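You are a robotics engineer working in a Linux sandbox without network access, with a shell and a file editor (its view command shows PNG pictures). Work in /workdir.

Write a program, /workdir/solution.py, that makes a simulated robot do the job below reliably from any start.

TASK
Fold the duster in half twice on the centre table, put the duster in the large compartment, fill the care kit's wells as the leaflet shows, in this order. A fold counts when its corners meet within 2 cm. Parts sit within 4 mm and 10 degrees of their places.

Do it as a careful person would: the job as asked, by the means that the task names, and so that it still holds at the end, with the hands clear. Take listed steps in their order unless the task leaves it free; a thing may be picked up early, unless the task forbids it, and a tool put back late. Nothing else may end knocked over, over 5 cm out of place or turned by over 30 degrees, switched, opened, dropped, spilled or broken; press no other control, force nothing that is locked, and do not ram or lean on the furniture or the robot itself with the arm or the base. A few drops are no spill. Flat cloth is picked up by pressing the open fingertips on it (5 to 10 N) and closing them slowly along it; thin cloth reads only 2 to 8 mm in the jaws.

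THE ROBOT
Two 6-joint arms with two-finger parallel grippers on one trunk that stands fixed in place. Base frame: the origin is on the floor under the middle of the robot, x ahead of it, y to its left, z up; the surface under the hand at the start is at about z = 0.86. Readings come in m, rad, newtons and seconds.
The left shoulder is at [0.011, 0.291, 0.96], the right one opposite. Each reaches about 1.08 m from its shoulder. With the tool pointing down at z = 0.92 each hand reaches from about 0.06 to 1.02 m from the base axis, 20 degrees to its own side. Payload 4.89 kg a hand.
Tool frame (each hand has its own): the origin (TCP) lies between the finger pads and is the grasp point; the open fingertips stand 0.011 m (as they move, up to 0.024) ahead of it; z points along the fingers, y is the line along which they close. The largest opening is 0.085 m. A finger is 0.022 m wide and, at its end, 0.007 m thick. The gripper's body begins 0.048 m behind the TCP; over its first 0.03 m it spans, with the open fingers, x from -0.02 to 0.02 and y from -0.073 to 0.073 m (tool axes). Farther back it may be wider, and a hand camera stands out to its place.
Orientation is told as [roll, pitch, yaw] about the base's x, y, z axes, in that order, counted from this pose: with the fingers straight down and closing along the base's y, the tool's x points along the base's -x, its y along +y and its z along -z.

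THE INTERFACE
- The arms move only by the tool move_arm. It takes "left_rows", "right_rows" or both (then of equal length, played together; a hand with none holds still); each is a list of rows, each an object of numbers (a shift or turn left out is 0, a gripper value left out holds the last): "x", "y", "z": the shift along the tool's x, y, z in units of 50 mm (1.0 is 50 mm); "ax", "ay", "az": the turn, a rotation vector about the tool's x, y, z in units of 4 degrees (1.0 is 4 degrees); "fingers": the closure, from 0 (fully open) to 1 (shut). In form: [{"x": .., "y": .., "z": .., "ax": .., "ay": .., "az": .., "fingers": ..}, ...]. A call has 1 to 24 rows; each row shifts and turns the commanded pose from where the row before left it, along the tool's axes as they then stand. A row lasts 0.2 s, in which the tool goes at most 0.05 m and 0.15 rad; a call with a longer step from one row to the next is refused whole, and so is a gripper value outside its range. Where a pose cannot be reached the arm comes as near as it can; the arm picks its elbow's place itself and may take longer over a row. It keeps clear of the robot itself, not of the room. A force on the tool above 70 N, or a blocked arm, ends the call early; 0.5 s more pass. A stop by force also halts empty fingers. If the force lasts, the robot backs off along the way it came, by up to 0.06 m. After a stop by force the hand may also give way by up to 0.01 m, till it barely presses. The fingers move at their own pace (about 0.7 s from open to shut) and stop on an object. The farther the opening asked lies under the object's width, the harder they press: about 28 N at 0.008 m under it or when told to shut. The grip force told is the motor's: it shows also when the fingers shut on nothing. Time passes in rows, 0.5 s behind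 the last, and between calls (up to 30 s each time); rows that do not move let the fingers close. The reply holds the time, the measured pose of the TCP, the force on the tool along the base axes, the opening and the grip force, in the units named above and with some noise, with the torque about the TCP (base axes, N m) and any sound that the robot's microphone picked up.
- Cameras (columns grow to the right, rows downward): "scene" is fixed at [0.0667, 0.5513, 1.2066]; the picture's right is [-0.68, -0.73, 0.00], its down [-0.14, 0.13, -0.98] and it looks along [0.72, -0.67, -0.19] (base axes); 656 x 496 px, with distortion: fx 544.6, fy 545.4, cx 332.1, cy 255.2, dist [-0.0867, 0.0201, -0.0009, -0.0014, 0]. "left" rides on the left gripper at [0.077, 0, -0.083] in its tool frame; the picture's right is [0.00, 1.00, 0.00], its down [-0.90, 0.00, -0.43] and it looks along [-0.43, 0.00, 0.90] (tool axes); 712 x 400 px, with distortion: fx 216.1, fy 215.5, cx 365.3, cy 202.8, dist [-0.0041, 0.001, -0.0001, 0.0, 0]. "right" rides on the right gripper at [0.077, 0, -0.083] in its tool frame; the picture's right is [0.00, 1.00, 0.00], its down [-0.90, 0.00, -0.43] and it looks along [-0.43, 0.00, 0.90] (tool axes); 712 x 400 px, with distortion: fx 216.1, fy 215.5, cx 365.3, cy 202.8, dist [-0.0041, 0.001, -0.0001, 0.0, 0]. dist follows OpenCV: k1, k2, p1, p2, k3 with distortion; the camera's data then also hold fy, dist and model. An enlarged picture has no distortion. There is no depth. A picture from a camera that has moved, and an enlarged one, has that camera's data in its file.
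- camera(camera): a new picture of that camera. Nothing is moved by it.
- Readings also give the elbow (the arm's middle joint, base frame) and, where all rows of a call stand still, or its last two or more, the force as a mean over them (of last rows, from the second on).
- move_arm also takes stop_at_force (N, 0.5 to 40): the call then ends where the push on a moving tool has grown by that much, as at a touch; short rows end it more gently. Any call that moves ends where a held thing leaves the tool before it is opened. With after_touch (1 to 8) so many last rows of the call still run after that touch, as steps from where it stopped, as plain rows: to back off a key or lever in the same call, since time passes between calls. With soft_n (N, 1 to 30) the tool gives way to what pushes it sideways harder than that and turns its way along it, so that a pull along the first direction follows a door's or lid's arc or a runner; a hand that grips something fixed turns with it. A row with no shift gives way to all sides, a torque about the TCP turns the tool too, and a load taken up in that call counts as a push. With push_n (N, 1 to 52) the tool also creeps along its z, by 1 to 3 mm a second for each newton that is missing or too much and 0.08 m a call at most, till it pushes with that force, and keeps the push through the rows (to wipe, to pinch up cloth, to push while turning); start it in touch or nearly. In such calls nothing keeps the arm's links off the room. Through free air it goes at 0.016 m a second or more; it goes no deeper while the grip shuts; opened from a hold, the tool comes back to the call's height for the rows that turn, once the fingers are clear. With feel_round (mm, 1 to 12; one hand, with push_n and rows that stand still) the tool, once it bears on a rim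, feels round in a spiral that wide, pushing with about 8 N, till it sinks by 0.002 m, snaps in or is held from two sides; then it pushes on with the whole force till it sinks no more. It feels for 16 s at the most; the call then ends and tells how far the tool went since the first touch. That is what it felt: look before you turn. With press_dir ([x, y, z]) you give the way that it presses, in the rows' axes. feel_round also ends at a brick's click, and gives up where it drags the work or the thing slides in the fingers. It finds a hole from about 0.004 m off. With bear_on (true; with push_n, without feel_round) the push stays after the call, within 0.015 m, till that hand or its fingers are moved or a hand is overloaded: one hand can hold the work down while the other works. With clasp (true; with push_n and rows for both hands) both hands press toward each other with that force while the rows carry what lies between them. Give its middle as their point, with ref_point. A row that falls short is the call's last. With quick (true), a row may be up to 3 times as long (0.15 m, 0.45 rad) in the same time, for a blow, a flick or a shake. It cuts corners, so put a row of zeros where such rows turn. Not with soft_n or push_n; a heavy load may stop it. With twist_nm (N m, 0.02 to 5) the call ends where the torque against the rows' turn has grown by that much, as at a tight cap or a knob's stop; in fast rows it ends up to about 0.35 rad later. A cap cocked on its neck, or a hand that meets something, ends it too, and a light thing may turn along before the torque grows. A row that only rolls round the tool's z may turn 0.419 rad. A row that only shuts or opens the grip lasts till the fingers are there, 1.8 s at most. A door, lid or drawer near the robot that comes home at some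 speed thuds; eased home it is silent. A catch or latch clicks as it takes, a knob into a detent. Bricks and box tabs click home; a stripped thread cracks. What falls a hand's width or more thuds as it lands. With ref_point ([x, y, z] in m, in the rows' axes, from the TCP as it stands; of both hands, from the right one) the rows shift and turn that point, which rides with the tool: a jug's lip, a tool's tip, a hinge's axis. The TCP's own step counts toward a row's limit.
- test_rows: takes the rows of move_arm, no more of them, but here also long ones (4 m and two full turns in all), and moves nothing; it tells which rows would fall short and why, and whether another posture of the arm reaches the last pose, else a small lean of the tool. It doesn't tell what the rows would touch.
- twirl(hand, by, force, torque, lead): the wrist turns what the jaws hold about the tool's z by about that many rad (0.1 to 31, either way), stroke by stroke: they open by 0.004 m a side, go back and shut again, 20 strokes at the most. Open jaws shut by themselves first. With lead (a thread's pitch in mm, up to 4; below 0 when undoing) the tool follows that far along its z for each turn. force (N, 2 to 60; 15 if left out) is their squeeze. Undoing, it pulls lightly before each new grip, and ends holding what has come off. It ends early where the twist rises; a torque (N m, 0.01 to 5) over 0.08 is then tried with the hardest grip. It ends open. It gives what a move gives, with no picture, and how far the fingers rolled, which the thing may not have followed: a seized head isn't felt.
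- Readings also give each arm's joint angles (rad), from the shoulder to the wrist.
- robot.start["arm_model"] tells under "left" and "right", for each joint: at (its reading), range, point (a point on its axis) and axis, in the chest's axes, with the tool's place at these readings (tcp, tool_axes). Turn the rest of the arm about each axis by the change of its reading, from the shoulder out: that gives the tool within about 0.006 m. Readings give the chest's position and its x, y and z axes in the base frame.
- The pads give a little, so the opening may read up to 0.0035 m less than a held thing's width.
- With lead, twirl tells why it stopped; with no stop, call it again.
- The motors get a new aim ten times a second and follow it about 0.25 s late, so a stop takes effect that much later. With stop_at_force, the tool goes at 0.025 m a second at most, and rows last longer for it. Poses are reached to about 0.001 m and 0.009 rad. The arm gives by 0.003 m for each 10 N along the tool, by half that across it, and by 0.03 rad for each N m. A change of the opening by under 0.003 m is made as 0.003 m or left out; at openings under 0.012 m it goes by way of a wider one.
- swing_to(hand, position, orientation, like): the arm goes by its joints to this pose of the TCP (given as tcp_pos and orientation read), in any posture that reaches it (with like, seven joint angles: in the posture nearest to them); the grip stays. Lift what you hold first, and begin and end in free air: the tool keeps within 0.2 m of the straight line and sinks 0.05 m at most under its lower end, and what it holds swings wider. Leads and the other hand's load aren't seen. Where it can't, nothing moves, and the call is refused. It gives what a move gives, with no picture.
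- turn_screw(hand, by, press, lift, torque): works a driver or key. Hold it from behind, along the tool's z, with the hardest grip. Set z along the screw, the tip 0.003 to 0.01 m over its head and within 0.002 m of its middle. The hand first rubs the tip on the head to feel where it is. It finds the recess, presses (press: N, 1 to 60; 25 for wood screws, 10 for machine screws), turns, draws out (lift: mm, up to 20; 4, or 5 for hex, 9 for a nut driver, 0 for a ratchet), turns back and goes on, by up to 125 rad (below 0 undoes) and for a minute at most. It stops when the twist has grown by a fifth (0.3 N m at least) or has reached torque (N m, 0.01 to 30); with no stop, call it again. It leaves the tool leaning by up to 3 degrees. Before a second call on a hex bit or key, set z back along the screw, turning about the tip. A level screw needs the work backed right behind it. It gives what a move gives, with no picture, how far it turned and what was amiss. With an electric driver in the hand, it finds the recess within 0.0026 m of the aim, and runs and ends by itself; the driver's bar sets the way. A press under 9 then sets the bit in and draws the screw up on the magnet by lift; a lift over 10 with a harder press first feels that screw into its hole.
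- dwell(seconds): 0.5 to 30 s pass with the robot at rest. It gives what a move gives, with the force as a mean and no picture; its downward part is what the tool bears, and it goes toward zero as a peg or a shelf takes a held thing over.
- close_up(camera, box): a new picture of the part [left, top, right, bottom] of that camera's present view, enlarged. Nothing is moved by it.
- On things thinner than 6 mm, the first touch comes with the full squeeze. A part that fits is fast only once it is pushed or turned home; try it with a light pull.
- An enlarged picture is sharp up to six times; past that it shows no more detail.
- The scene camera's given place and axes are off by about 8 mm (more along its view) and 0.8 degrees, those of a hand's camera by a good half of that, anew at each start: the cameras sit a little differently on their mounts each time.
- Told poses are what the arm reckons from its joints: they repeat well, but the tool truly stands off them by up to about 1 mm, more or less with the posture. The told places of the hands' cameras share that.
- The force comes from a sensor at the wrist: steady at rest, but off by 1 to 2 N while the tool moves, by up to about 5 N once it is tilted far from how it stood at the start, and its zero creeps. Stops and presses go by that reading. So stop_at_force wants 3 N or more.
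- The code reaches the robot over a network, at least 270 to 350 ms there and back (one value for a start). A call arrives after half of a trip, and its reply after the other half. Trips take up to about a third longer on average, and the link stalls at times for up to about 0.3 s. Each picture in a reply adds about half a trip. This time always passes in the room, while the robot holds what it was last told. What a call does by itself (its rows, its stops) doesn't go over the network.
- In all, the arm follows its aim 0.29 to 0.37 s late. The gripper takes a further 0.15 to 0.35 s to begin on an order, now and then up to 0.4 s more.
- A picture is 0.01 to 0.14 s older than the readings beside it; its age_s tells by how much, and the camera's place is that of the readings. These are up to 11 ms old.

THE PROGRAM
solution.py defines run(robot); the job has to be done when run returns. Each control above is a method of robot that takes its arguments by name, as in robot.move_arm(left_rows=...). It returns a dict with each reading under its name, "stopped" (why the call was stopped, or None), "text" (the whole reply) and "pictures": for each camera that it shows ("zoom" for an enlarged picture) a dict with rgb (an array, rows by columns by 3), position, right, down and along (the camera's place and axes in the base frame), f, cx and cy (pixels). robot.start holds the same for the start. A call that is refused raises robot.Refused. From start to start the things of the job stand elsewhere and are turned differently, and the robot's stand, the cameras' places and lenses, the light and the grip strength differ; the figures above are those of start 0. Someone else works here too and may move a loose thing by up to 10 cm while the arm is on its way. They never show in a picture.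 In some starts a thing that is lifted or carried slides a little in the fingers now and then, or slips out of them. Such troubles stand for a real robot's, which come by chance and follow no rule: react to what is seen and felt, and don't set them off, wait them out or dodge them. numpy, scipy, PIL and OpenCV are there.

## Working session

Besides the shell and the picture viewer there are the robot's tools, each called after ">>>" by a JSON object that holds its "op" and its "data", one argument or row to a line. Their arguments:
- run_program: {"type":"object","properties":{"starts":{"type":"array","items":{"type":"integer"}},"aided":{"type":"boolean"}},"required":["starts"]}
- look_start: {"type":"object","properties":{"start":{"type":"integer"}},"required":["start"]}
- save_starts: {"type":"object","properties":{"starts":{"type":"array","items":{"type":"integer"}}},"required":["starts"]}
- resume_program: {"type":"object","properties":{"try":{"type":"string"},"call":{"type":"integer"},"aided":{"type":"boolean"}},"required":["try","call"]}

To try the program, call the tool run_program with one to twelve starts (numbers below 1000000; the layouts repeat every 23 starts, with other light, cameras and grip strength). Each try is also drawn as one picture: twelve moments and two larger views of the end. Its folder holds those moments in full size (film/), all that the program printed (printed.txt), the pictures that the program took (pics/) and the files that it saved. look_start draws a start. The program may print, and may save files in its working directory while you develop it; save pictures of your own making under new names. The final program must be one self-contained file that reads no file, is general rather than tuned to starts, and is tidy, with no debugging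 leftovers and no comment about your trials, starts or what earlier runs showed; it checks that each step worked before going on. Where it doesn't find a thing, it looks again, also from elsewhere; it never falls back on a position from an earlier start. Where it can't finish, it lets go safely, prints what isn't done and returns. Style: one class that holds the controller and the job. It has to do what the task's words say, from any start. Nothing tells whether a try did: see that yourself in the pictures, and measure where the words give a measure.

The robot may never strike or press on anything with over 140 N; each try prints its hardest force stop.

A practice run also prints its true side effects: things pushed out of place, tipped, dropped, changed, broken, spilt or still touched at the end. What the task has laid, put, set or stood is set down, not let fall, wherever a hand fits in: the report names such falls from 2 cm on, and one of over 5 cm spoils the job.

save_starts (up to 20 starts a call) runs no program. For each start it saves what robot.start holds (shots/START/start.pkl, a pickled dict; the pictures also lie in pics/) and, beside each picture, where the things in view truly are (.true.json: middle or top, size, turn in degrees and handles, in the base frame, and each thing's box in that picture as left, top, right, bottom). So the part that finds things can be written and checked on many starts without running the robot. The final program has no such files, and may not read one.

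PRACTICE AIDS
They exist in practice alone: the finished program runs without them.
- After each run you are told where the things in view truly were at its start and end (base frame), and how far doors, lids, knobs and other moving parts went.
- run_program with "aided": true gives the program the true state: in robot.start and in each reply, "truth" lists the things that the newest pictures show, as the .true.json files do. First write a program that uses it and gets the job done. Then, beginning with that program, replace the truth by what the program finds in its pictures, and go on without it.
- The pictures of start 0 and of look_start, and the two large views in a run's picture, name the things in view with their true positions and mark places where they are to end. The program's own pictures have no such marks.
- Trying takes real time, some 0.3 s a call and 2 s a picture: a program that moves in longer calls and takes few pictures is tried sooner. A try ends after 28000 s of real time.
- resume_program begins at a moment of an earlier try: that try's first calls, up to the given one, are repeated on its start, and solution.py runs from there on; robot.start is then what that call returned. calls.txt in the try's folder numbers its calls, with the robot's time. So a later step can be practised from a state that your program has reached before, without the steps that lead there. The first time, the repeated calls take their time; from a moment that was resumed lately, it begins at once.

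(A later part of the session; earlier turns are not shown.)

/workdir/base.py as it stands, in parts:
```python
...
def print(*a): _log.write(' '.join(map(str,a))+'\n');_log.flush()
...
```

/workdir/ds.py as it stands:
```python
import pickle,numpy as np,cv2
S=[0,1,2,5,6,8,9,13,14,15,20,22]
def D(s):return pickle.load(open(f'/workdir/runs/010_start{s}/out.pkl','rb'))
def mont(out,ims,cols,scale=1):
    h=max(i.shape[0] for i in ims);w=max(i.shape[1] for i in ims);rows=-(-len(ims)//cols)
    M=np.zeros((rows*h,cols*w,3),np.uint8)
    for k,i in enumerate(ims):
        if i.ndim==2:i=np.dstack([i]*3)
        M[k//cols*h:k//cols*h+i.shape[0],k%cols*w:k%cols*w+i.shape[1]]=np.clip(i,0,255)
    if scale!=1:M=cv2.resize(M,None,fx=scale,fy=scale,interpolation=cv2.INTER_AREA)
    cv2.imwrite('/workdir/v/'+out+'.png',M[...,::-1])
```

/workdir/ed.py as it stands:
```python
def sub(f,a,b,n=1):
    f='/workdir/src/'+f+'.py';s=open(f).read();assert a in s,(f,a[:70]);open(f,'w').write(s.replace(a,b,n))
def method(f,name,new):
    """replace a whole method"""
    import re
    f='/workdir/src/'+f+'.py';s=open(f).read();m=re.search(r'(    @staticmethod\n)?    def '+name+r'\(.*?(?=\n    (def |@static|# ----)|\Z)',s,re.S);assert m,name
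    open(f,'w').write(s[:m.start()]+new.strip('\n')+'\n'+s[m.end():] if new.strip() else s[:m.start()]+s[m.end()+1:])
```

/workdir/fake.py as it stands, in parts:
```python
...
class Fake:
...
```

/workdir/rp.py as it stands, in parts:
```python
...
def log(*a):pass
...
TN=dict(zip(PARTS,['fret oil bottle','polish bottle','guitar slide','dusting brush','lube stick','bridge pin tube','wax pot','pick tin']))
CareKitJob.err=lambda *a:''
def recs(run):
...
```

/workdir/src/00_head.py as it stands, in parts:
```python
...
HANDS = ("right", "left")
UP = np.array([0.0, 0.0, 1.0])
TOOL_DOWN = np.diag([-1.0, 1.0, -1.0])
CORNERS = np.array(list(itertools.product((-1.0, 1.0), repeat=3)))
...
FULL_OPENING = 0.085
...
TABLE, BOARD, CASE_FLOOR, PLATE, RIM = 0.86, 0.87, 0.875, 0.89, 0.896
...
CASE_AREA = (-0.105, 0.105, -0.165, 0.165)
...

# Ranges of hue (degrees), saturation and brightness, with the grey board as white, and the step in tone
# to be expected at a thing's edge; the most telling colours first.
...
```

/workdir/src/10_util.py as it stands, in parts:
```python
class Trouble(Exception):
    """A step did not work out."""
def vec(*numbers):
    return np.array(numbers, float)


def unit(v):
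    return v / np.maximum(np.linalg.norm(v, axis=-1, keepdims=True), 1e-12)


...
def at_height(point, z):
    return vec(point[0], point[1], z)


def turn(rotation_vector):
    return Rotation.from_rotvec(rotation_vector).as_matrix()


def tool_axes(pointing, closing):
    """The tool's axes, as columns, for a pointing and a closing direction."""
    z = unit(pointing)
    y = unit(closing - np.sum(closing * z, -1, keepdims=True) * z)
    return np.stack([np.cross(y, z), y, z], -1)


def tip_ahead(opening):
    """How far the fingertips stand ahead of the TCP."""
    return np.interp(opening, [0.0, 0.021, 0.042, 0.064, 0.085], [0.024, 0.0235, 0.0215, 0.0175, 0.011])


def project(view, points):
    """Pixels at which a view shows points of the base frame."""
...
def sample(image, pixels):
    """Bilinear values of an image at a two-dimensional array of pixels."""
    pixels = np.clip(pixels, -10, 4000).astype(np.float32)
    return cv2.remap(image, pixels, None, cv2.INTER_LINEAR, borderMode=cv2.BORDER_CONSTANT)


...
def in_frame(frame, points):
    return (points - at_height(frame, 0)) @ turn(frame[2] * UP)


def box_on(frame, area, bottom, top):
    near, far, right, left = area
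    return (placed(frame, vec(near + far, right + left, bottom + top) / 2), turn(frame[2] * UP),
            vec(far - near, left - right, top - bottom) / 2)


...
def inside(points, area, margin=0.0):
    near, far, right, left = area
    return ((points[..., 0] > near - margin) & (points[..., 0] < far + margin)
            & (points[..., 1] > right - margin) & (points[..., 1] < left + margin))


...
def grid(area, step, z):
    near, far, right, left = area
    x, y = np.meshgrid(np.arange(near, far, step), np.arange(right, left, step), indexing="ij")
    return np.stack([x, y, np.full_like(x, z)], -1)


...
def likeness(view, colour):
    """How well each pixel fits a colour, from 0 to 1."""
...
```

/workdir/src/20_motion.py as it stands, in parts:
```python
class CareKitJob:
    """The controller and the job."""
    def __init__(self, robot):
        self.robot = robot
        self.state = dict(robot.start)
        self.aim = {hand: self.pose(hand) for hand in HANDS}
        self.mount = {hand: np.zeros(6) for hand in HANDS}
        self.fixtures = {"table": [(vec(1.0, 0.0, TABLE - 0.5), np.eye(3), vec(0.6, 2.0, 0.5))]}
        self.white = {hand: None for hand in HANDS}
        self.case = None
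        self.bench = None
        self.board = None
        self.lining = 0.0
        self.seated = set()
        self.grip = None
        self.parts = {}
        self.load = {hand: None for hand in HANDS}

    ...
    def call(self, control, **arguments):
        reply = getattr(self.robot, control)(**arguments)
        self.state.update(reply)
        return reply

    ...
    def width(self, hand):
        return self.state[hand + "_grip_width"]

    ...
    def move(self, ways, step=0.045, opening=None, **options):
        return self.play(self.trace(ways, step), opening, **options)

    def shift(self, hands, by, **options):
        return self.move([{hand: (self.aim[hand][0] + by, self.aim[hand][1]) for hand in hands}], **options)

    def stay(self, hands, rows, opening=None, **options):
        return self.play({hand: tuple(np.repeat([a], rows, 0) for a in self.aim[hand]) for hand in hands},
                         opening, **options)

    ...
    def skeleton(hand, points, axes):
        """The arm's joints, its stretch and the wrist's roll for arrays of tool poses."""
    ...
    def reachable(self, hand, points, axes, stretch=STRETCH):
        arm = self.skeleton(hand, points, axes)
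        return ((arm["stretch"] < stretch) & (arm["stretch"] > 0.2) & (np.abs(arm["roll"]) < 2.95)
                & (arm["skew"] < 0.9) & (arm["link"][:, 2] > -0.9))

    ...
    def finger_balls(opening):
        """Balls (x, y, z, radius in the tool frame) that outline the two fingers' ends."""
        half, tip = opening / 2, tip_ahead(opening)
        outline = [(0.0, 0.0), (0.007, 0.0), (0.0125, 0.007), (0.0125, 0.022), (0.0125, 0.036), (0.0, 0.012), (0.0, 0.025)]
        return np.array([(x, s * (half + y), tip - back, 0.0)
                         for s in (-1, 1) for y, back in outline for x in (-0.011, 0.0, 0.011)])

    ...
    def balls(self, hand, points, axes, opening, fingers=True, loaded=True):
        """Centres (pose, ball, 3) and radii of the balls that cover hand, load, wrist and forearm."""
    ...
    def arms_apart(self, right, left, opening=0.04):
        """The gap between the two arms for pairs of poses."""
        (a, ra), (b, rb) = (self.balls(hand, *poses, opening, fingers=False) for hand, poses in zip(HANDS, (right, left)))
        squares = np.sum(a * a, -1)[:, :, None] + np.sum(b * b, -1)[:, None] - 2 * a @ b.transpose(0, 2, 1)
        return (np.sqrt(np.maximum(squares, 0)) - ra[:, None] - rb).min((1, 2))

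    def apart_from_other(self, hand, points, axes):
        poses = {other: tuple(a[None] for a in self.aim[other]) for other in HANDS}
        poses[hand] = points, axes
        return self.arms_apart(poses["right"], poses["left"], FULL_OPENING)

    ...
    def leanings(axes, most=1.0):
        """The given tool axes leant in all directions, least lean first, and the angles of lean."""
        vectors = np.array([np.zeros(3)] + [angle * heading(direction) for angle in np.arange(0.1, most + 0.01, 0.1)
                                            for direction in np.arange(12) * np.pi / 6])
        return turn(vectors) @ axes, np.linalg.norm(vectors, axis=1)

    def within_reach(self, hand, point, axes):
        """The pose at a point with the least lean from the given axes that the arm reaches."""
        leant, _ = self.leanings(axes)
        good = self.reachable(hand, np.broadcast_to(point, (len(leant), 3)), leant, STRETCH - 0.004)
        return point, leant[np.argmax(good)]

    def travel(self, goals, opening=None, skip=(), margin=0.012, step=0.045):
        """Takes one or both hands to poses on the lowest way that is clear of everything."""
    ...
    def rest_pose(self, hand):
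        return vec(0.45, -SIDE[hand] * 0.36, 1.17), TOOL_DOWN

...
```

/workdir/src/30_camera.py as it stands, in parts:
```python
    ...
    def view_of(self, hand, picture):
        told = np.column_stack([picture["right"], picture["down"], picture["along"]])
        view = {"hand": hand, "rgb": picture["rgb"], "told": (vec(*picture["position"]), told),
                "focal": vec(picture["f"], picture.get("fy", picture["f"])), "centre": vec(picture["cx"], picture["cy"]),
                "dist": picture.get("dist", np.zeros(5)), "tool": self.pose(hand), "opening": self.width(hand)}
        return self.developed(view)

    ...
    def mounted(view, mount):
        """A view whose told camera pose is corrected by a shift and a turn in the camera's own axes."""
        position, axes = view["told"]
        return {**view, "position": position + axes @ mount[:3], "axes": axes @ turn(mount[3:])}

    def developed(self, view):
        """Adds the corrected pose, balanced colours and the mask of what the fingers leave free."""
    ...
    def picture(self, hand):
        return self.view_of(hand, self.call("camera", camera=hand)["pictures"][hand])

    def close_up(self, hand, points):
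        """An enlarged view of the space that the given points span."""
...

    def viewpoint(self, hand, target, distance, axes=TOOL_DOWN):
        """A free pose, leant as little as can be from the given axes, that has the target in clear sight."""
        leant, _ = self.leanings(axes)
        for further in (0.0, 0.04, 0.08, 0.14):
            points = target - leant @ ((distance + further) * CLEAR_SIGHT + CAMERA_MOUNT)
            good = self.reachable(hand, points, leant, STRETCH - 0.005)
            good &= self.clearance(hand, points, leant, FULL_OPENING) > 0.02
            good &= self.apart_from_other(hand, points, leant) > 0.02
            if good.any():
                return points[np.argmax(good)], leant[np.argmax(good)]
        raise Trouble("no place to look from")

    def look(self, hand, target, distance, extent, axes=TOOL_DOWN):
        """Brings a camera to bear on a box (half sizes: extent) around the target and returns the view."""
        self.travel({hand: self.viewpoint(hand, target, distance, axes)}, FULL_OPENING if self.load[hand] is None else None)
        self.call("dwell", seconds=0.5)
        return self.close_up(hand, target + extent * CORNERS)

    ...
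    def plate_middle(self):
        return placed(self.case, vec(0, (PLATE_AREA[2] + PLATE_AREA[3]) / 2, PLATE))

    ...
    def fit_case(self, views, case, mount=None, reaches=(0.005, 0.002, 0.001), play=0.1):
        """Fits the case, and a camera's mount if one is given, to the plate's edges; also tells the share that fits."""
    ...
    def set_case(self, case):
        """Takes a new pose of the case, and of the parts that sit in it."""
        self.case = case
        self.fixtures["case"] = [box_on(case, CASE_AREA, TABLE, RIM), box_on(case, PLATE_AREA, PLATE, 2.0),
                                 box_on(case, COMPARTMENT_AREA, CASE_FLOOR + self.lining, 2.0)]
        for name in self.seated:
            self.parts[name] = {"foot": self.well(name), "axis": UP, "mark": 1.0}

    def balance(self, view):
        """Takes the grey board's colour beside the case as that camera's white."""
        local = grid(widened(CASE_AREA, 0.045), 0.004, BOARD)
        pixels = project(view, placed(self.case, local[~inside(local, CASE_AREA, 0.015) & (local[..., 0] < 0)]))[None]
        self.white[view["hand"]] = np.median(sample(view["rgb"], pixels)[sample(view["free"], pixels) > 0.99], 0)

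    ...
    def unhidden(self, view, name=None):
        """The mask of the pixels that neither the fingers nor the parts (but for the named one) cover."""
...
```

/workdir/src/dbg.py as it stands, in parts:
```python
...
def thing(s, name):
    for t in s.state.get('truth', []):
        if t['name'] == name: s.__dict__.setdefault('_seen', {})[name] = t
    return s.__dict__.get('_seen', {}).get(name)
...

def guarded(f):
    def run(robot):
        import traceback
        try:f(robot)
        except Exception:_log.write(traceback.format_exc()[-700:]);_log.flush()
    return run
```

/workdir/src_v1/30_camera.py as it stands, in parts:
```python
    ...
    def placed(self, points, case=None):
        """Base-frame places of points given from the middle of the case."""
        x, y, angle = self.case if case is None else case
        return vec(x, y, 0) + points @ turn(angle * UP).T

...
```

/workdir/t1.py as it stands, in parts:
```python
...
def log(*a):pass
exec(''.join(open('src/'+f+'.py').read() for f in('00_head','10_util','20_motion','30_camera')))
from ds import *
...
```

View /workdir/v/a.png

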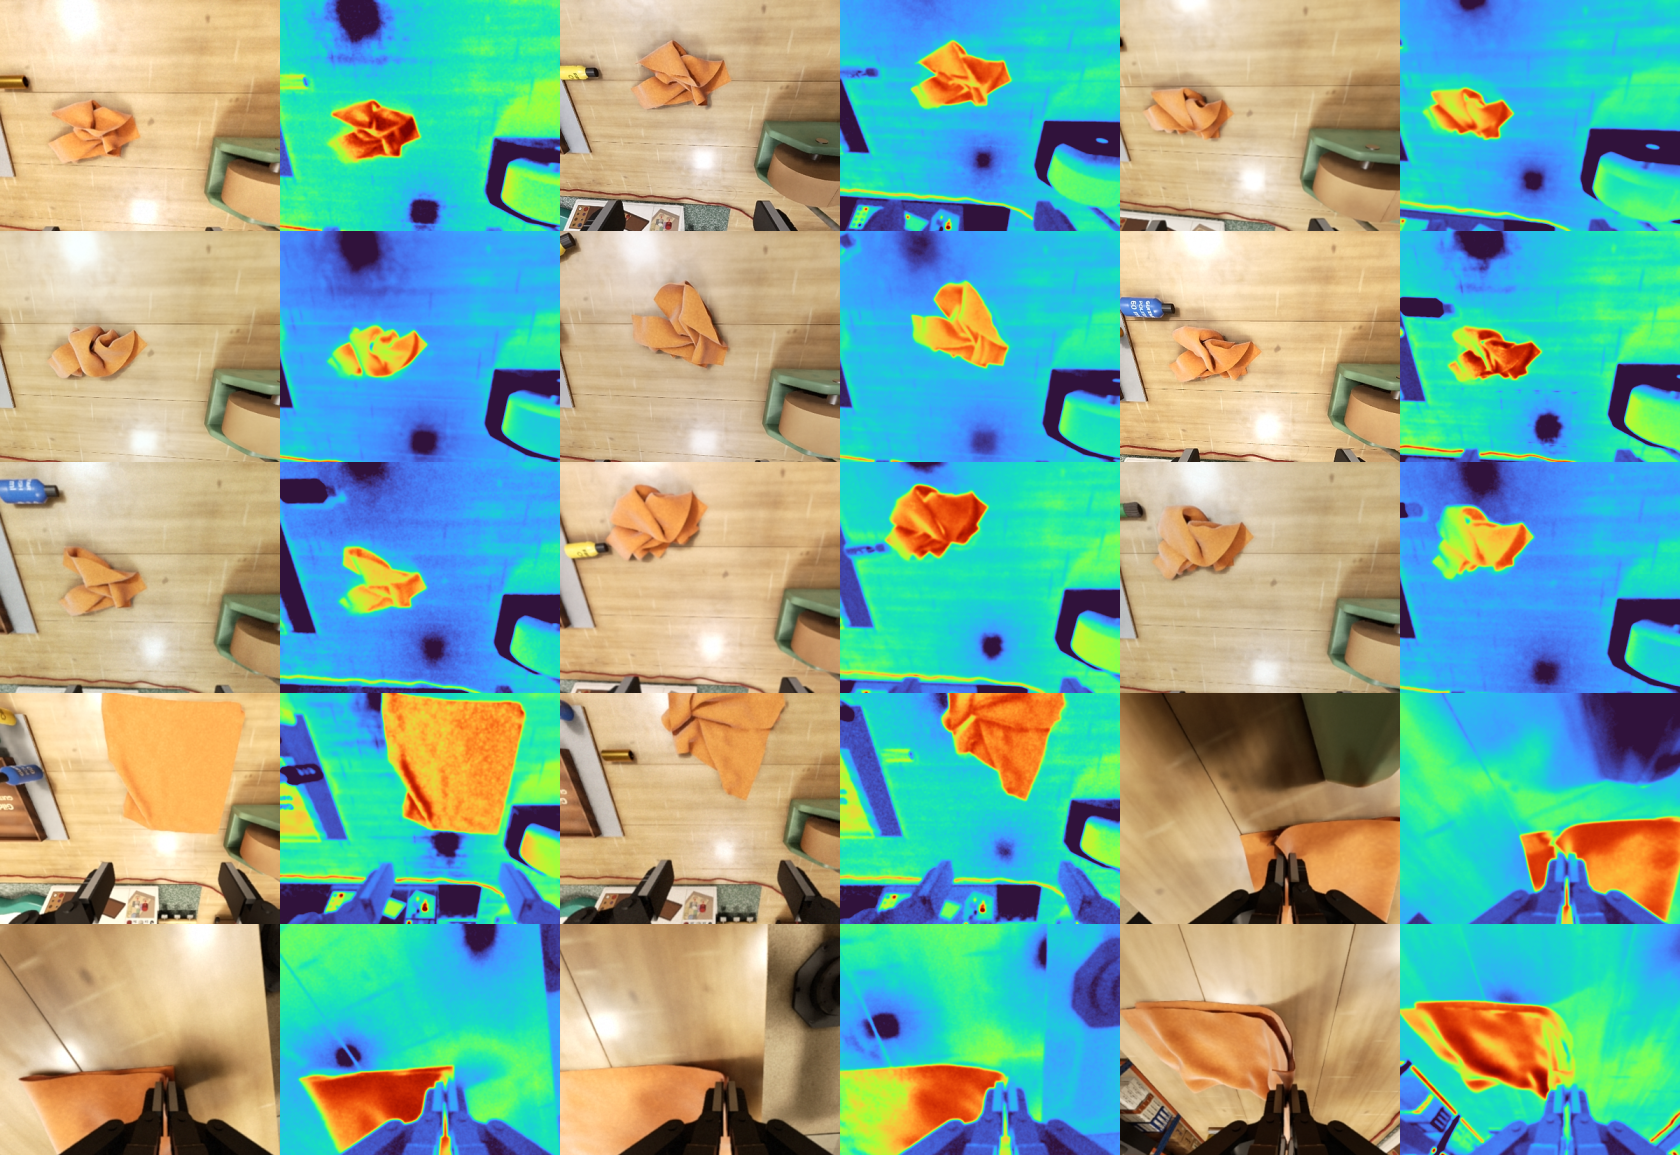

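```bash
cd /workdir; cat > src/15_cloth.py <<'E'


def cloth_mask(redness, shown):
    """The largest patch that is redder than the wood, cut out along its sharpest border; None if there is none."""
    smooth = cv2.blur(redness, (9, 9))[shown]
    wood, cloth = np.percentile(smooth, 15), np.percentile(smooth, 98.5)
    wood = np.median(smooth[smooth < (wood + cloth) / 2])
    level = (redness - wood) / max(cloth - wood, 1e-3)
    labels, count = ndimage.label(ndimage.binary_opening((level > 0.62) & shown, iterations=4))
    if count == 0 or cloth - wood < 0.1:
        return None
    core = labels == 1 + np.argmax(np.bincount(labels.ravel())[1:])
    table = ndimage.binary_erosion(level < 0.3, iterations=2) | ~shown | (ndimage.distance_transform_edt(~core) > 45)
    image = np.dstack([np.clip(60 + 150 * level, 0, 255).astype(np.uint8)] * 3)
    flooded = cv2.watershed(image, np.where(core, 2, table).astype(np.int32))
    return ndimage.binary_opening(ndimage.binary_fill_holes(flooded == 2), iterations=2)


def border_of(mask):
    """Points round a mask (row, column, 0), anticlockwise and one cell apart."""
    contour = max(cv2.findContours(mask.astype(np.uint8), cv2.RETR_EXTERNAL, cv2.CHAIN_APPROX_NONE)[0], key=len)
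    points = ndimage.gaussian_filter1d(contour[:, 0, ::-1].astype(float), 1.5, axis=0, mode="wrap")
    points = np.vstack([points, points[0]])
    along = np.concatenate([[0], np.cumsum(np.linalg.norm(np.diff(points, axis=0), axis=1))])
    steps = np.arange(0, along[-1], 1.0)
    points = np.stack([np.interp(steps, along, points[:, 0]), np.interp(steps, along, points[:, 1]), 0 * steps], 1)
    return points + np.cross(unit(np.roll(points, -2, 0) - np.roll(points, 2, 0)), UP)


def stretch_of(border, first, last):
    """The border's points from one index to another, either way round."""
    way = 1 if last > first else -1
    return border[np.arange(first, last + way, way) % len(border)]


def line_through(points):
    """The middle and the direction of a row of points, and how far they stray from that line."""
    middle = points.mean(0)
    _, spread, axes = np.linalg.svd(points - middle, full_matrices=False)
    return middle, axes[0] * np.sign(axes[0] @ (points[-1] - points[0])), spread[1] / np.sqrt(len(points))


def corners_of(border):
    """The border's sharp outward turns: where their sides meet, the ways along them and how square they are (0 to 1)."""
    before, after = unit(border - np.roll(border, 12, 0)), unit(np.roll(border, -12, 0) - border)
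    turning = np.arctan2(np.cross(before, after)[:, 2], np.sum(before * after, 1))
    corners = []
    for index in np.flatnonzero((turning > 0.6) & (turning == ndimage.maximum_filter1d(turning, 25, mode="wrap"))):
        (a, back, wavy), (b, on, wavier) = (line_through(stretch_of(border, index + 6 * way, index + 36 * way)) for way in (-1, 1))
        angle = np.arccos(np.clip(back @ on, -1, 1))
        point = a + back * np.cross(b - a, on)[2] / np.cross(back, on)[2] if 0.5 < angle < 2.3 else border[index]
        gap = np.linalg.norm(point - border[index])
        square = np.exp(-((angle - np.pi / 2) / 0.35) ** 2 - (wavy ** 2 + wavier ** 2) / 0.0012 ** 2 - (gap / 0.009) ** 2)
        corners.append({"index": index, "point": point if gap < 0.008 else border[index], "sides": {-1: back, 1: on},
                        "square": square, "angle": angle, "wavy": np.hypot(wavy, wavier), "gap": gap})
    return corners


def straight_run(border, index, way):
    """Over how many points the border runs straight on from an index."""
    points = stretch_of(border, index + 4 * way, index + 310 * way) - border[(index + 4 * way) % len(border)]
    for count in range(20, len(points), 2):
        if np.abs(np.cross(points[:count], unit(points[count]))[:, 2]).max() > 0.003 + 0.00003 * count:
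            break
    return 4 + np.argmax(points[:count] @ unit(points[count // 2]) - np.abs(np.cross(points[:count], unit(points[3 * count // 4]))[:, 2]))
E
cat > src/50_duster.py <<'E'

    # ---- seeing the duster ----

    def find_work_area(self):
        """Finds the bare table to the left of the board: from the table's edge, and up to the green tape dispenser."""
        near, far, _, left = self.board
        view = self.look("left", placed(self.bench, vec(near + 0.08, left + 0.25, TABLE)), 0.5, vec(0.26, 0.42, 0))
        cells = grid((near - 0.14, far + 0.1, left + 0.03, left + 0.7), 0.002, TABLE)
        pixels = project(view, placed(self.bench, cells))
        rise = np.median(np.diff(sample(view["tones"][..., 1], pixels[:70, :200]), axis=0), 1)
        edge = cells[np.argmax(rise) + 1, 0, 0] if rise.max() > 0.03 else near
        green = ndimage.binary_opening(sample(likeness(view, "green"), pixels) > 0.5, iterations=4) & (cells[..., 1] > left + 0.25)
        x, y, _ = cells[green].min(0) if green.any() else cells[-1, -1]
        self.fixtures["dispenser"] = [box_on(self.bench, (x - 0.005, x + 0.5, y - 0.005, y + 0.5), TABLE, TABLE + 0.21)]
        self.fixtures["beside the dispenser"] = [box_on(self.bench, (edge, x + 0.5, y + 0.15, y + 0.5), TABLE, TABLE + 0.3)]
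        self.zone = edge, far + 0.09, left, min(y, left + 0.5)

    def adjust_left_camera(self):
        """Finds, with the case's wells, how the left hand's camera is mounted."""
        views = [self.look("left", self.plate_middle(), distance, vec(0.11, 0.07, 0), turn(yaw * UP) @ TOOL_DOWN)
                 for yaw, distance in ((-1.9, 0.27), (-0.6, 0.33), (0.9, 0.27))]
        values, fit = self.fit_case(views, self.case, np.zeros(6), (0.008, 0.003, 0.001, 0.001), play=0.001)
        log("left mount", fit, values[3:] * 1000, (values[:3] - self.case) * 1000)
        if fit > 0.5:
            self.mount["left"] = values[3:]
        self.balance(self.developed(self.picture("left")))

    def duster_in(self, view, area, height=TABLE + 0.002):
        """The duster's outline within an area of the board's frame: its border, its corners and its size."""
        cells = placed(self.bench, grid(area, 0.001, height))
        pixels = project(view, cells)
        shown = sample(self.unhidden(view), pixels) > 0.99
        if height < BOARD + 0.005:
            shown &= ~inside(in_frame(self.case, cells), CASE_AREA, 0.02)
        colours = sample(view["colours"], pixels)
        mask = cloth_mask(colours @ np.float32([1, -1.25, 0.25]), shown) if shown.mean() > 0.1 else None
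        if mask is None or mask.sum() < 1500:
            return None
        border = cells[0, 0] + 0.001 * border_of(mask) @ turn(self.bench[2] * UP).T
        shade = np.log(cv2.GaussianBlur(colours[..., 1], (0, 0), 1.5) + 0.1)
        ripple = np.abs(shade - cv2.GaussianBlur(shade * mask, (0, 0), 8) / (cv2.GaussianBlur(1.0 * mask, (0, 0), 8) + 1e-6))
        core, hidden = ndimage.binary_erosion(mask, iterations=5), ~ndimage.binary_erosion(shown, iterations=3)
        corners = corners_of(border)
        for corner in corners:
            apart = np.linalg.norm(cells - corner["point"], axis=-1)
            corner["ripple"] = np.percentile(np.append(ripple[core & (apart < 0.045)], 0), 95)
            corner["mark"] = corner["square"] * np.exp(-(corner["ripple"] / 0.12) ** 2) * (apart[hidden].min() > 0.006)
        return {"border": border, "corners": corners, "area": mask.sum() * 1e-6, "middle": cells[mask].mean(0),
                "mask": mask, "colours": colours, "cells": cells}

    def see_duster(self):
        """Looks at the work area from above, with the right hand out of the way."""
        near, far, right, left = self.zone
        for aside in (0.0, -0.15, 0.15):
            area = near + 0.002, far, right - 0.04 + min(aside, 0), left + max(aside, 0)
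            middle = placed(self.bench, vec((near + far) / 2 - 0.02, (right + left) / 2 + aside, TABLE))
            self.travel({"right": self.rest_pose("right")} | {"left": self.viewpoint("left", middle, 0.48, alone=True)}, FULL_OPENING)
            self.call("dwell", seconds=0.5)
            duster = self.duster_in(self.close_up("left", middle + vec(0.21, 0.27, 0) * CORNERS), area)
            if duster:
                return duster
        raise Trouble("the duster was not found")

    @staticmethod
    def edge_holds(duster):
        """Pairs of places to pinch on one hem, at a corner and as far from it as the hem can be followed; best first."""
        border, holds = duster["border"], []
        for corner, way in itertools.product(duster["corners"], (-1, 1)):
            count, end = straight_run(border, corner["index"], way), None
            for other in duster["corners"]:
                steps = way * (other["index"] - corner["index"]) % len(border)
                apart = np.linalg.norm(other["point"] - corner["point"])
                if other["mark"] > 0.3 and 0.9 * DUSTER < 0.001 * steps < 1.1 * DUSTER and 0.75 * DUSTER < apart < 1.06 * DUSTER:
                    count, end = steps, other
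            if count > 115 and corner["mark"] > 0.1:
                hem = stretch_of(border, corner["index"], corner["index"] + way * count)
                inward = way * np.cross(UP, unit(hem[-1] - hem[0]))
                first = corner["point"] + BESIDE * corner["sides"][way] + WITHIN * corner["sides"][-way]
                last = (end["point"] + BESIDE * end["sides"][-way] + WITHIN * end["sides"][way] if end
                        else hem[-28] + WITHIN * inward)
                worth = 0.001 * count * (corner["mark"] + (end["mark"] if end else 0.0)) ** 0.5
                holds.append({"points": np.array([first, last]), "inward": inward, "whole": end is not None, "worth": worth})
        return sorted(holds, key=lambda hold: -hold["worth"])

    def tip_holds(self, duster):
        """Pairs of places to pinch at tips of the outline that lie far apart; best first."""
        tips = [corner["point"] + 0.022 * unit(corner["sides"][1] + corner["sides"][-1]) for corner in duster["corners"]]
        marks = [corner["mark"] for corner in duster["corners"]]
        holds = [{"points": np.array([tips[a], tips[b]]), "inward": None, "whole": False,
                  "worth": min(np.linalg.norm(tips[a] - tips[b]), 0.25) * (1 + 0.3 * marks[a] + 0.3 * marks[b])}
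                 for a, b in itertools.combinations(range(len(tips)), 2)]
        return sorted(holds, key=lambda hold: -hold["worth"])

    # ---- handling the duster ----

    def leant_options(self, hand, tip, camera_side, opening):
        """Poses that put the fingers' lowest point at a tip and are in reach and clear, and the cost of their lean."""
        axes, lean = self.leanings(tool_axes(-UP, np.cross(camera_side, UP)), 0.8)
        points = tip - tip_ahead(opening) * axes[..., 2]
        points[:, 2] = tip[2] - (axes[:, 2] @ self.finger_balls(opening)[:, :3].T).min(1)
        good = self.reachable(hand, points, axes)
        if good.any():
            centres, radii = self.balls(hand, points[good], axes[good], opening, fingers=False)
            good[good] = (self.distance(centres) - radii).min(-1) > 0.01
        return points[good], axes[good], (lean ** 2 + 60 * opening * axes[:, 2, 1] ** 2)[good]

    def both(self, tips, facing, opening=0.0):
        """The least leant poses for the hands at two tips, with the cameras facing along their line, and the cost."""
        line = unit(at_height(tips[1] - tips[0], 0))
        right, left = (self.leant_options(hand, tip, way * line, opening) for hand, tip, way in zip(HANDS, tips, facing))
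        cost = np.add.outer(right[2], left[2])
        order = np.argsort(cost, axis=None)
        for chunk in (order[:8], order[8:100], order[100:600]):
            a, b = np.unravel_index(chunk, cost.shape) if len(chunk) else ((), ())
            apart = self.arms_apart((right[0][a], right[1][a]), (left[0][b], left[1][b]), opening) > 0.012 if len(chunk) else [False]
            if np.any(apart):
                a, b = a[np.argmax(apart)], b[np.argmax(apart)]
                return {"right": (right[0][a], right[1][a]), "left": (left[0][b], left[1][b])}, cost[a, b]
        return None, np.inf

    def course_cost(self, stations, facing, opening, limit):
        """The cost of pinching at the first pair of tips and going through the others without a wrist unwinding."""
        total, before = 0.0, None
        for index, tips in enumerate(stations):
            poses, cost = self.both(tips, facing, 0.0 if index else opening)
            total += cost * (1 if index else 3)
            if total >= limit:
                return np.inf
            rolls = vec(*[self.skeleton(hand, poses[hand][0][None], poses[hand][1][None])["roll"][0] for hand in HANDS])
            if index and np.abs(rolls - before).max() > np.pi:
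                return np.inf
            before = rolls
        return total

    def best_course(self, hold, courses, opening):
        """Shares a hold's points out to the hands, and picks one of the courses for them and the cameras' facing."""
        best = {"cost": np.inf}
        for points in (hold["points"], hold["points"][::-1]):
            for course in courses(points):
                for facing in ((1, -1), (-1, -1), (1, 1), (-1, 1)):
                    cost = course["cost"] + self.course_cost([points, *course["stations"]], facing, opening, best["cost"] - course["cost"])
                    if cost < best["cost"]:
                        best = {**course, "cost": cost, "points": points, "facing": facing, "opening": opening}
        return best if best["cost"] < np.inf else None

    def lead(self, plan, stations, step=0.03, opening=None, spread=0.0):
        """Takes both hands through pairs of tips."""
        ways = [self.both(tips, plan["facing"], spread)[0] for tips in stations]
        if None in ways:
            raise Trouble("the duster is out of the hands' reach")
        stop = self.move(ways, step, opening)
        if stop and "left the tool" not in stop:
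            raise Trouble("the arms were stopped: " + stop)
        return stop

    def tips(self):
        return np.array([point + tip_ahead(0) * axes[:, 2] for point, axes in map(self.pose, HANDS)])

    def pinching(self):
        return np.array([self.width(hand) > 0.0013 for hand in HANDS])

    def hover_over(self, plan, height):
        poses, _ = self.both(plan["points"] + height * UP, plan["facing"], plan["opening"])
        if poses is None:
            raise Trouble("the duster is out of the hands' reach")
        self.travel(poses, plan["opening"])

    def pinch(self, plan):
        """Presses the open fingertips on the cloth, closes them slowly and lifts a little; tells which hands hold it."""
        self.lead(plan, [plan["points"] + 0.007 * UP], 0.02, spread=plan["opening"])
        self.stay(HANDS, 5, push_n=7)
        self.note("pressed")
        self.stay(HANDS, 7, np.linspace(plan["opening"], 0, 8)[1:], push_n=7)
        self.note("shut")
        self.shift(HANDS, 0.03 * UP, step=0.01)
        self.note("lifted")
        return self.pinching()

    def release(self, opening=0.03, rise=0.07):
        self.stay(HANDS, 4, np.linspace(0.012, opening, 4))
        self.note("opened")
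        self.move([{hand: self.within_reach(hand, point + rise * UP, axes) for hand, (point, axes) in self.aim.items()}], 0.02)

    def tauten(self):
        """Draws the left hand away from the right till the cloth between them is straight; returns their distance."""
        tips = self.tips()
        line, span = unit(tips[1] - tips[0]), np.linalg.norm(tips[1] - tips[0])
        if span < 0.36 and self.shift(["left"], (0.365 - span) * line, step=0.004, stop_at_force=3):
            self.note("taut")
            return np.linalg.norm(np.diff(self.tips(), axis=0)) - 0.012
        return max(span, 0.365)

    def spreading_stations(self, span, aside=0.0):
        near, _, right, left = self.zone
        y = right + 0.045 + aside
        return [placed(self.bench, np.array([(near + s, y, TABLE + h), (near + s, min(y + span, left - 0.05), TABLE + h)]))
                for s, h in ((-0.04, 0.37), (0.11, 0.23), (0.27, 0.1), (0.33, 0.025), (0.3, 0.025), (0.27, 0.04))]

    def spread(self, holds):
        """Lifts the duster by the first of the holds that the hands can take, and drags it out over the table."""
        def courses(points):
            return [{"stations": self.spreading_stations(np.linalg.norm(points[1] - points[0]))[0:3:2], "cost": 0.0}]

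        for hold in holds:
            plan = self.best_course(hold, courses, PINCH_OPENING)
            if plan:
                break
        else:
            raise Trouble("the duster lies out of the hands' reach")
        log("SPREAD", "tips" if hold["inward"] is None else "edge", hold["whole"], hold["worth"], plan["cost"], plan["facing"], self.cloth_err(plan["points"]))
        self.hover_over(plan, 0.08)
        held = self.pinch(plan)
        if not held.any():
            return self.release()
        span = np.linalg.norm(plan["points"][1] - plan["points"][0])
        stations = self.spreading_stations(span)
        self.lead(plan, stations[:1], 0.035)
        self.note("hang")
        if hold["inward"] is None and self.pinching().all():
            stations = self.spreading_stations(self.tauten())
        end = next((tips for tips in stations[3:] if self.both(tips, plan["facing"])[0]), stations[2])
        while self.lead(plan, [*stations[:3], end], 0.025):
            stations = stations[2:3] * 3
        self.note("laid")
        self.release()
E
python3 - <<'E'
from ed import *
sub('00_head','# Ranges of hue','''# The duster's side, and where it is pinched: how far beside a corner, how far within the hem and from what opening.
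DUSTER = 0.29
BESIDE, WITHIN, PINCH_OPENING = 0.016, 0.013, 0.038

# Ranges of hue''')
sub('20_motion','        self.lining = 0.0\n','        self.zone = None\n        self.lining = 0.0\n')
sub('30_camera','def viewpoint(self, hand, target, distance, axes=TOOL_DOWN):','def viewpoint(self, hand, target, distance, axes=TOOL_DOWN, alone=False):')
sub('30_camera','good &= self.apart_from_other(hand, points, leant) > 0.02','good &= alone | (self.apart_from_other(hand, points, leant) > 0.02)')
s=open('src/dbg.py').read()
s=s.replace("def guarded(f):",'''def _note(s,tag):
    d=thing(s,'duster');o=vec(s.bench[0]+s.zone[0],s.bench[1]+s.zone[2],TABLE)
    f=lambda P:' '.join('(%d,%d,%d)'%tuple(np.round((vec(*p)-o)*1000)) for p in P)
    log(tag,d['lies_open'],f(d['own_corners']),'| tips',f(s.tips()),'w',vec(s.width('right'),s.width('left'))*1000+1e-3,'F',np.round([s.state[h+'_contact_force'] for h in HANDS]).astype(int).tolist() if tag in('pressed','taut','down') else '')
CareKitJob.note=_note
def _cerr(s,pts):
    C=np.array(thing(s,'duster')['own_corners'])[:,:2];D=np.linalg.norm(pts[:,None,:2]-C,axis=-1)
    return ' '.join('c%d:%d'%(d.argmin(),d.min()*1000) for d in D)+' span %d'%(np.linalg.norm(pts[1]-pts[0])*1000)
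CareKitJob.cloth_err=_cerr

def guarded(f):''')
open('src/dbg.py','w').write(s)
s=open('rp.py').read()
s=s.replace("CareKitJob.err=lambda *a:''","CareKitJob.err=CareKitJob.note=CareKitJob.cloth_err=lambda *a:''")
open('rp.py','w').write(s)
E
cat fake.py; cat t6.py | head -30; tail -3 src/40_parts.py | cat -A | tail -2; head -2 src/30_camera.py
```

```text
# kinematic stand-in for the robot: catches coding errors before a real try
import pickle,numpy as np,json
from scipy.spatial.transform import Rotation as Rot
from tr import truth
D=np.diag([-1.,1,-1])
class Fake:
    class Refused(Exception):pass
    def __init__(s,k):
        s.start=pickle.load(open(f'/workdir/shots/{k}/start.pkl','rb'));s.start['truth']=list(truth(k).values());s.st={a:b for a,b in s.start.items() if a!='pictures'};s.n=0
    def move_arm(s,**kw):
        for h in('left','right'):
            rows=kw.get(h+'_rows',[]);assert len(rows)<=24;s.n+=len(rows)
            p=np.array(s.st[h+'_tcp_pos']);R=Rot.from_euler('xyz',s.st[h+'_orientation']).as_matrix()@D
            for r in rows:
                d=np.array([r[k] for k in'xyz'])*0.05;a=np.radians([4*r['a'+k] for k in'xyz']);q=3 if kw.get('quick') else 1
                assert np.linalg.norm(d)<=0.05*q and np.linalg.norm(a)<=0.15*q,(d,a)
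                p=p+R@d;R=R@Rot.from_rotvec(a).as_matrix()
                if 'fingers' in r:s.st[h+'_grip_width']=max(0.002,0.085*(1-r['fingers']))
            s.st[h+'_tcp_pos']=p.tolist();s.st[h+'_orientation']=Rot.from_matrix(R@D).as_euler('xyz').tolist()
        return dict(s.st)
    def dwell(s,**k):return dict(s.st)
    def camera(s,camera):return {'pictures':{camera:s.start['pictures'][camera]},'text':'','stopped':None}
    def close_up(s,camera,box):return {'pictures':{'zoom':s.start['pictures'][camera]},'text':'','stopped':None}
# planner test on true layouts with the kinematic stand-in
import sys,time,os
os.chdir('tmp');sys.path.insert(0,'..')
from solution import *
import fake
from tr import truth
def tpose(t,c,n):
    m=vec(*t['centre']);h=CareKitJob.length(n)
    if t['tilt']<5:a=UP
    else:
        a=heading(np.radians(t['yaw']+90))
        rel=m-c;out=vec(0,1,0) if rel[1]>.17 else vec(0,-1,0) if (rel[1]<-.3 and abs(a[1])>.7) else vec(-1,0,0)
        if t['tilt']<60:a=np.cos(np.radians(t['tilt']))*UP+np.sin(np.radians(t['tilt']))*out
        else:a=a*np.sign(a@out)
    return {'foot':m-a*h/2,'axis':a,'mark':1}
_sk=CareKitJob.skimming;_pl=CareKitJob.play;F={};last=[0]
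def sk(s,w):
    r=_sk(s,w);F[id(r[0])]=(r,len(w));return r
def pl(s,p,*a,**k):
    if id(p.get('right',[0])[0]) in F:r,n=F[id(p['right'][0])];last[0]='(%d,%dr,%.0f)'%(n,len(r[2]),r[2].max()*1000)
    return _pl(s,p,*a,**k)
CareKitJob.skimming=sk;CareKitJob.play=pl
def world(s):
    T=truth(s);c=vec(*T['large compartment']['top']);j=CareKitJob(fake.Fake(s));j.set_case(vec(c[0],c[1]-.059,0));j.bench=j.case;j.board=(-.182,.114,-.222,.222)
    j.fixtures['board']=[box_on(j.bench,j.board,TABLE,BOARD)]
    j.parts={n:tpose(T[TN[n]],c,n) for n in PARTS if TN[n] in T};j.rest('left');return j
if __name__=='__main__':
  for s in (map(int,sys.argv[1:]) if len(sys.argv)>1 else range(23)):
    j=world(s);o=[];t0=time.time()
    for n in PARTS:
            if all(name in self.seated or patience[name] <= 0 for name in PARTS):$
                break$
    # ---- cameras ----
```

```bash
cd /workdir; python3 - <<'E'
from ed import *
sub('50_duster','''        while self.lead(plan, [*stations[:3], end], 0.025):
            stations = stations[2:3] * 3
''','''        if self.lead(plan, [*stations[:3], end], 0.025):
            self.lead(plan, [stations[2], end], 0.025)
''')
open('rp.py','a').write('''
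def paint(j,d,truth=None,hold=None):
    c=d['cells'];im=np.clip(d['colours']*170,0,255).astype(np.uint8).copy();o=c[0,0];R=turn(j.bench[2]*UP)
    px=lambda p:tuple(np.round(((vec(*p)-o)@R)[1::-1]*1000).astype(int).tolist())
    for p in d['border'][::3]:cv2.circle(im,px(p),0,(0,0,255),-1)
    for k in d['corners']:
        cv2.circle(im,px(k['point']),4,(0,0,0),1);cv2.putText(im,'%d'%(k['mark']*100),np.add(px(k['point']),(5,-5)).tolist(),0,0.55,(0,0,0),2)
    for i,p in enumerate(truth or []):cv2.drawMarker(im,px(p),(0,160,0),0,12,2)
    if hold is not None:cv2.line(im,px(hold['points'][0]),px(hold['points'][1]),(255,0,255) if hold['inward'] is None else (0,120,255),2)
    return im
''')
E
cat > tmp/a.py <<'E'
from rp import *
from ds import D,S
ims=[]
for s in S:
    d=D(s);c=d['c'];j=CareKitJob(fake.Fake(s));j.set_case(vec(c[0],c[1]-.059,0));j.bench=j.case;j.board=(-.182,.114,-.222,.222)
    v=d['zone'];v.setdefault('told',(v['position'],v['axes']));v.setdefault('hand','left');v.setdefault('tool',(vec(0,0,3),TOOL_DOWN));v.setdefault('opening',.085)
    v=j.developed(v);j.look=lambda *a,**k:v
    j.find_work_area();j.balance(v);v=j.developed(v);t0=time.time()
    du=j.duster_in(v,(j.zone[0],j.zone[1],j.zone[2]-.04,j.zone[3]));t1=time.time()
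    H=j.edge_holds(du)+j.tip_holds(du)
    j.fixtures['board']=[box_on(j.bench,j.board,TABLE,BOARD)]
    pl=j.best_course(H[0],lambda p:[{'stations':j.spreading_stations(np.linalg.norm(p[1]-p[0]))[0:3:2],'cost':0}],PINCH_OPENING)
    print(s,np.round(j.zone,3),np.round(j.fixtures['dispenser'][0][0]-j.fixtures['dispenser'][0][2]-c,3),round(du['area']/.29**2,2),round(t1-t0,2),round(time.time()-t1,2),pl and (round(pl['cost'],2),pl['facing'],[round(j.both(t,pl['facing'])[1],2) for t in j.spreading_stations(.33)]))
    T=[t for t in d['truth'] if t['name']=='duster']
    ims.append(paint(j,du,T[0]['own_corners'] if T else None,H[0])[:350,:420])
mont('a',ims,4)
E
PYTHONPATH=.:$PYTHONPATH python3 tmp/a.py
```

```text
0 [-0.182  0.204  0.222  0.688] [-0.077  0.624 -0.015] 0.17 0.1 0.19 (np.float64(0.09), (-1, 1), [np.float64(0.0), np.float64(0.0), np.float64(0.13), np.float64(0.25), np.float64(0.18), np.float64(0.13)])
1 [-0.182  0.204  0.222  0.69 ] [-0.079  0.626 -0.015] 0.2 0.1 0.11 (np.float64(2.71), (-1, 1), [np.float64(0.09), np.float64(0.16), np.float64(0.58), inf, np.float64(1.0), np.float64(0.58)])
2 [-0.182  0.204  0.222  0.69 ] [-0.077  0.626 -0.015] 0.18 0.09 0.16 (np.float64(0.13), (-1, 1), [np.float64(0.0), np.float64(0.01), np.float64(0.13), np.float64(0.34), np.float64(0.25), np.float64(0.13)])
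5 [-0.182  0.204  0.222  0.69 ] [-0.073  0.626 -0.015] 0.14 0.08 0.22 (np.float64(0.97), (-1, 1), [np.float64(0.0), np.float64(0.0), np.float64(0.13), np.float64(0.2), np.float64(0.13), np.float64(0.08)])
6 [-0.182  0.204  0.222  0.682] [-0.079  0.618 -0.015] 0.21 0.1 0.17 (np.float64(0.12), (-1, 1), [np.float64(0.0), np.float64(0.0), np.float64(0.13), np.float64(0.25), np.float64(0.18), np.float64(0.13)])
8 [-0.182  0.204  0.222  0.682] [-0.077  0.618 -0.015] 0.21 0.08 0.09 (np.float64(0.2), (-1, -1), [np.float64(0.01), np.float64(0.01), np.float64(0.16), np.float64(0.25), np.float64(0.16), np.float64(0.09)])
9 [-0.182  0.204  0.222  0.692] [-0.077  0.628 -0.015] 0.16 0.09 0.14 (np.float64(0.04), (-1, 1), [np.float64(0.0), np.float64(0.0), np.float64(0.08), np.float64(0.13), np.float64(0.08), np.float64(0.05)])
13 [-0.182  0.204  0.222  0.69 ] [-0.065  0.626 -0.015] 0.21 0.08 0.09 (np.float64(0.74), (-1, -1), [np.float64(0.01), np.float64(0.01), np.float64(0.16), np.float64(0.37), np.float64(0.25), np.float64(0.16)])
14 [-0.182  0.204  0.222  0.696] [-0.079  0.632 -0.015] 0.2 0.08 0.11 (np.float64(0.59), (-1, -1), [np.float64(0.09), np.float64(0.09), np.float64(0.36), inf, np.float64(0.49), np.float64(0.36)])
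15 [-0.182  0.204  0.222  0.694] [-0.083  0.63  -0.015] 0.26 0.07 0.14 (np.float64(0.14), (-1, 1), [np.float64(0.0), np.float64(0.0), np.float64(0.1), np.float64(0.2), np.float64(0.13), np.float64(0.08)])
20 [-0.182  0.204  0.222  0.688] [-0.085  0.624 -0.015] 0.21 0.08 0.1 (np.float64(0.29), (-1, 1), [np.float64(0.0), np.float64(0.0), np.float64(0.13), np.float64(0.25), np.float64(0.18), np.float64(0.13)])
22 [-0.182  0.204  0.222  0.692] [-0.081  0.628 -0.015] 0.19 0.08 0.13 (np.float64(0.17), (-1, -1), [np.float64(0.01), np.float64(0.01), np.float64(0.16), np.float64(0.25), np.float64(0.16), np.float64(0.09)])
```

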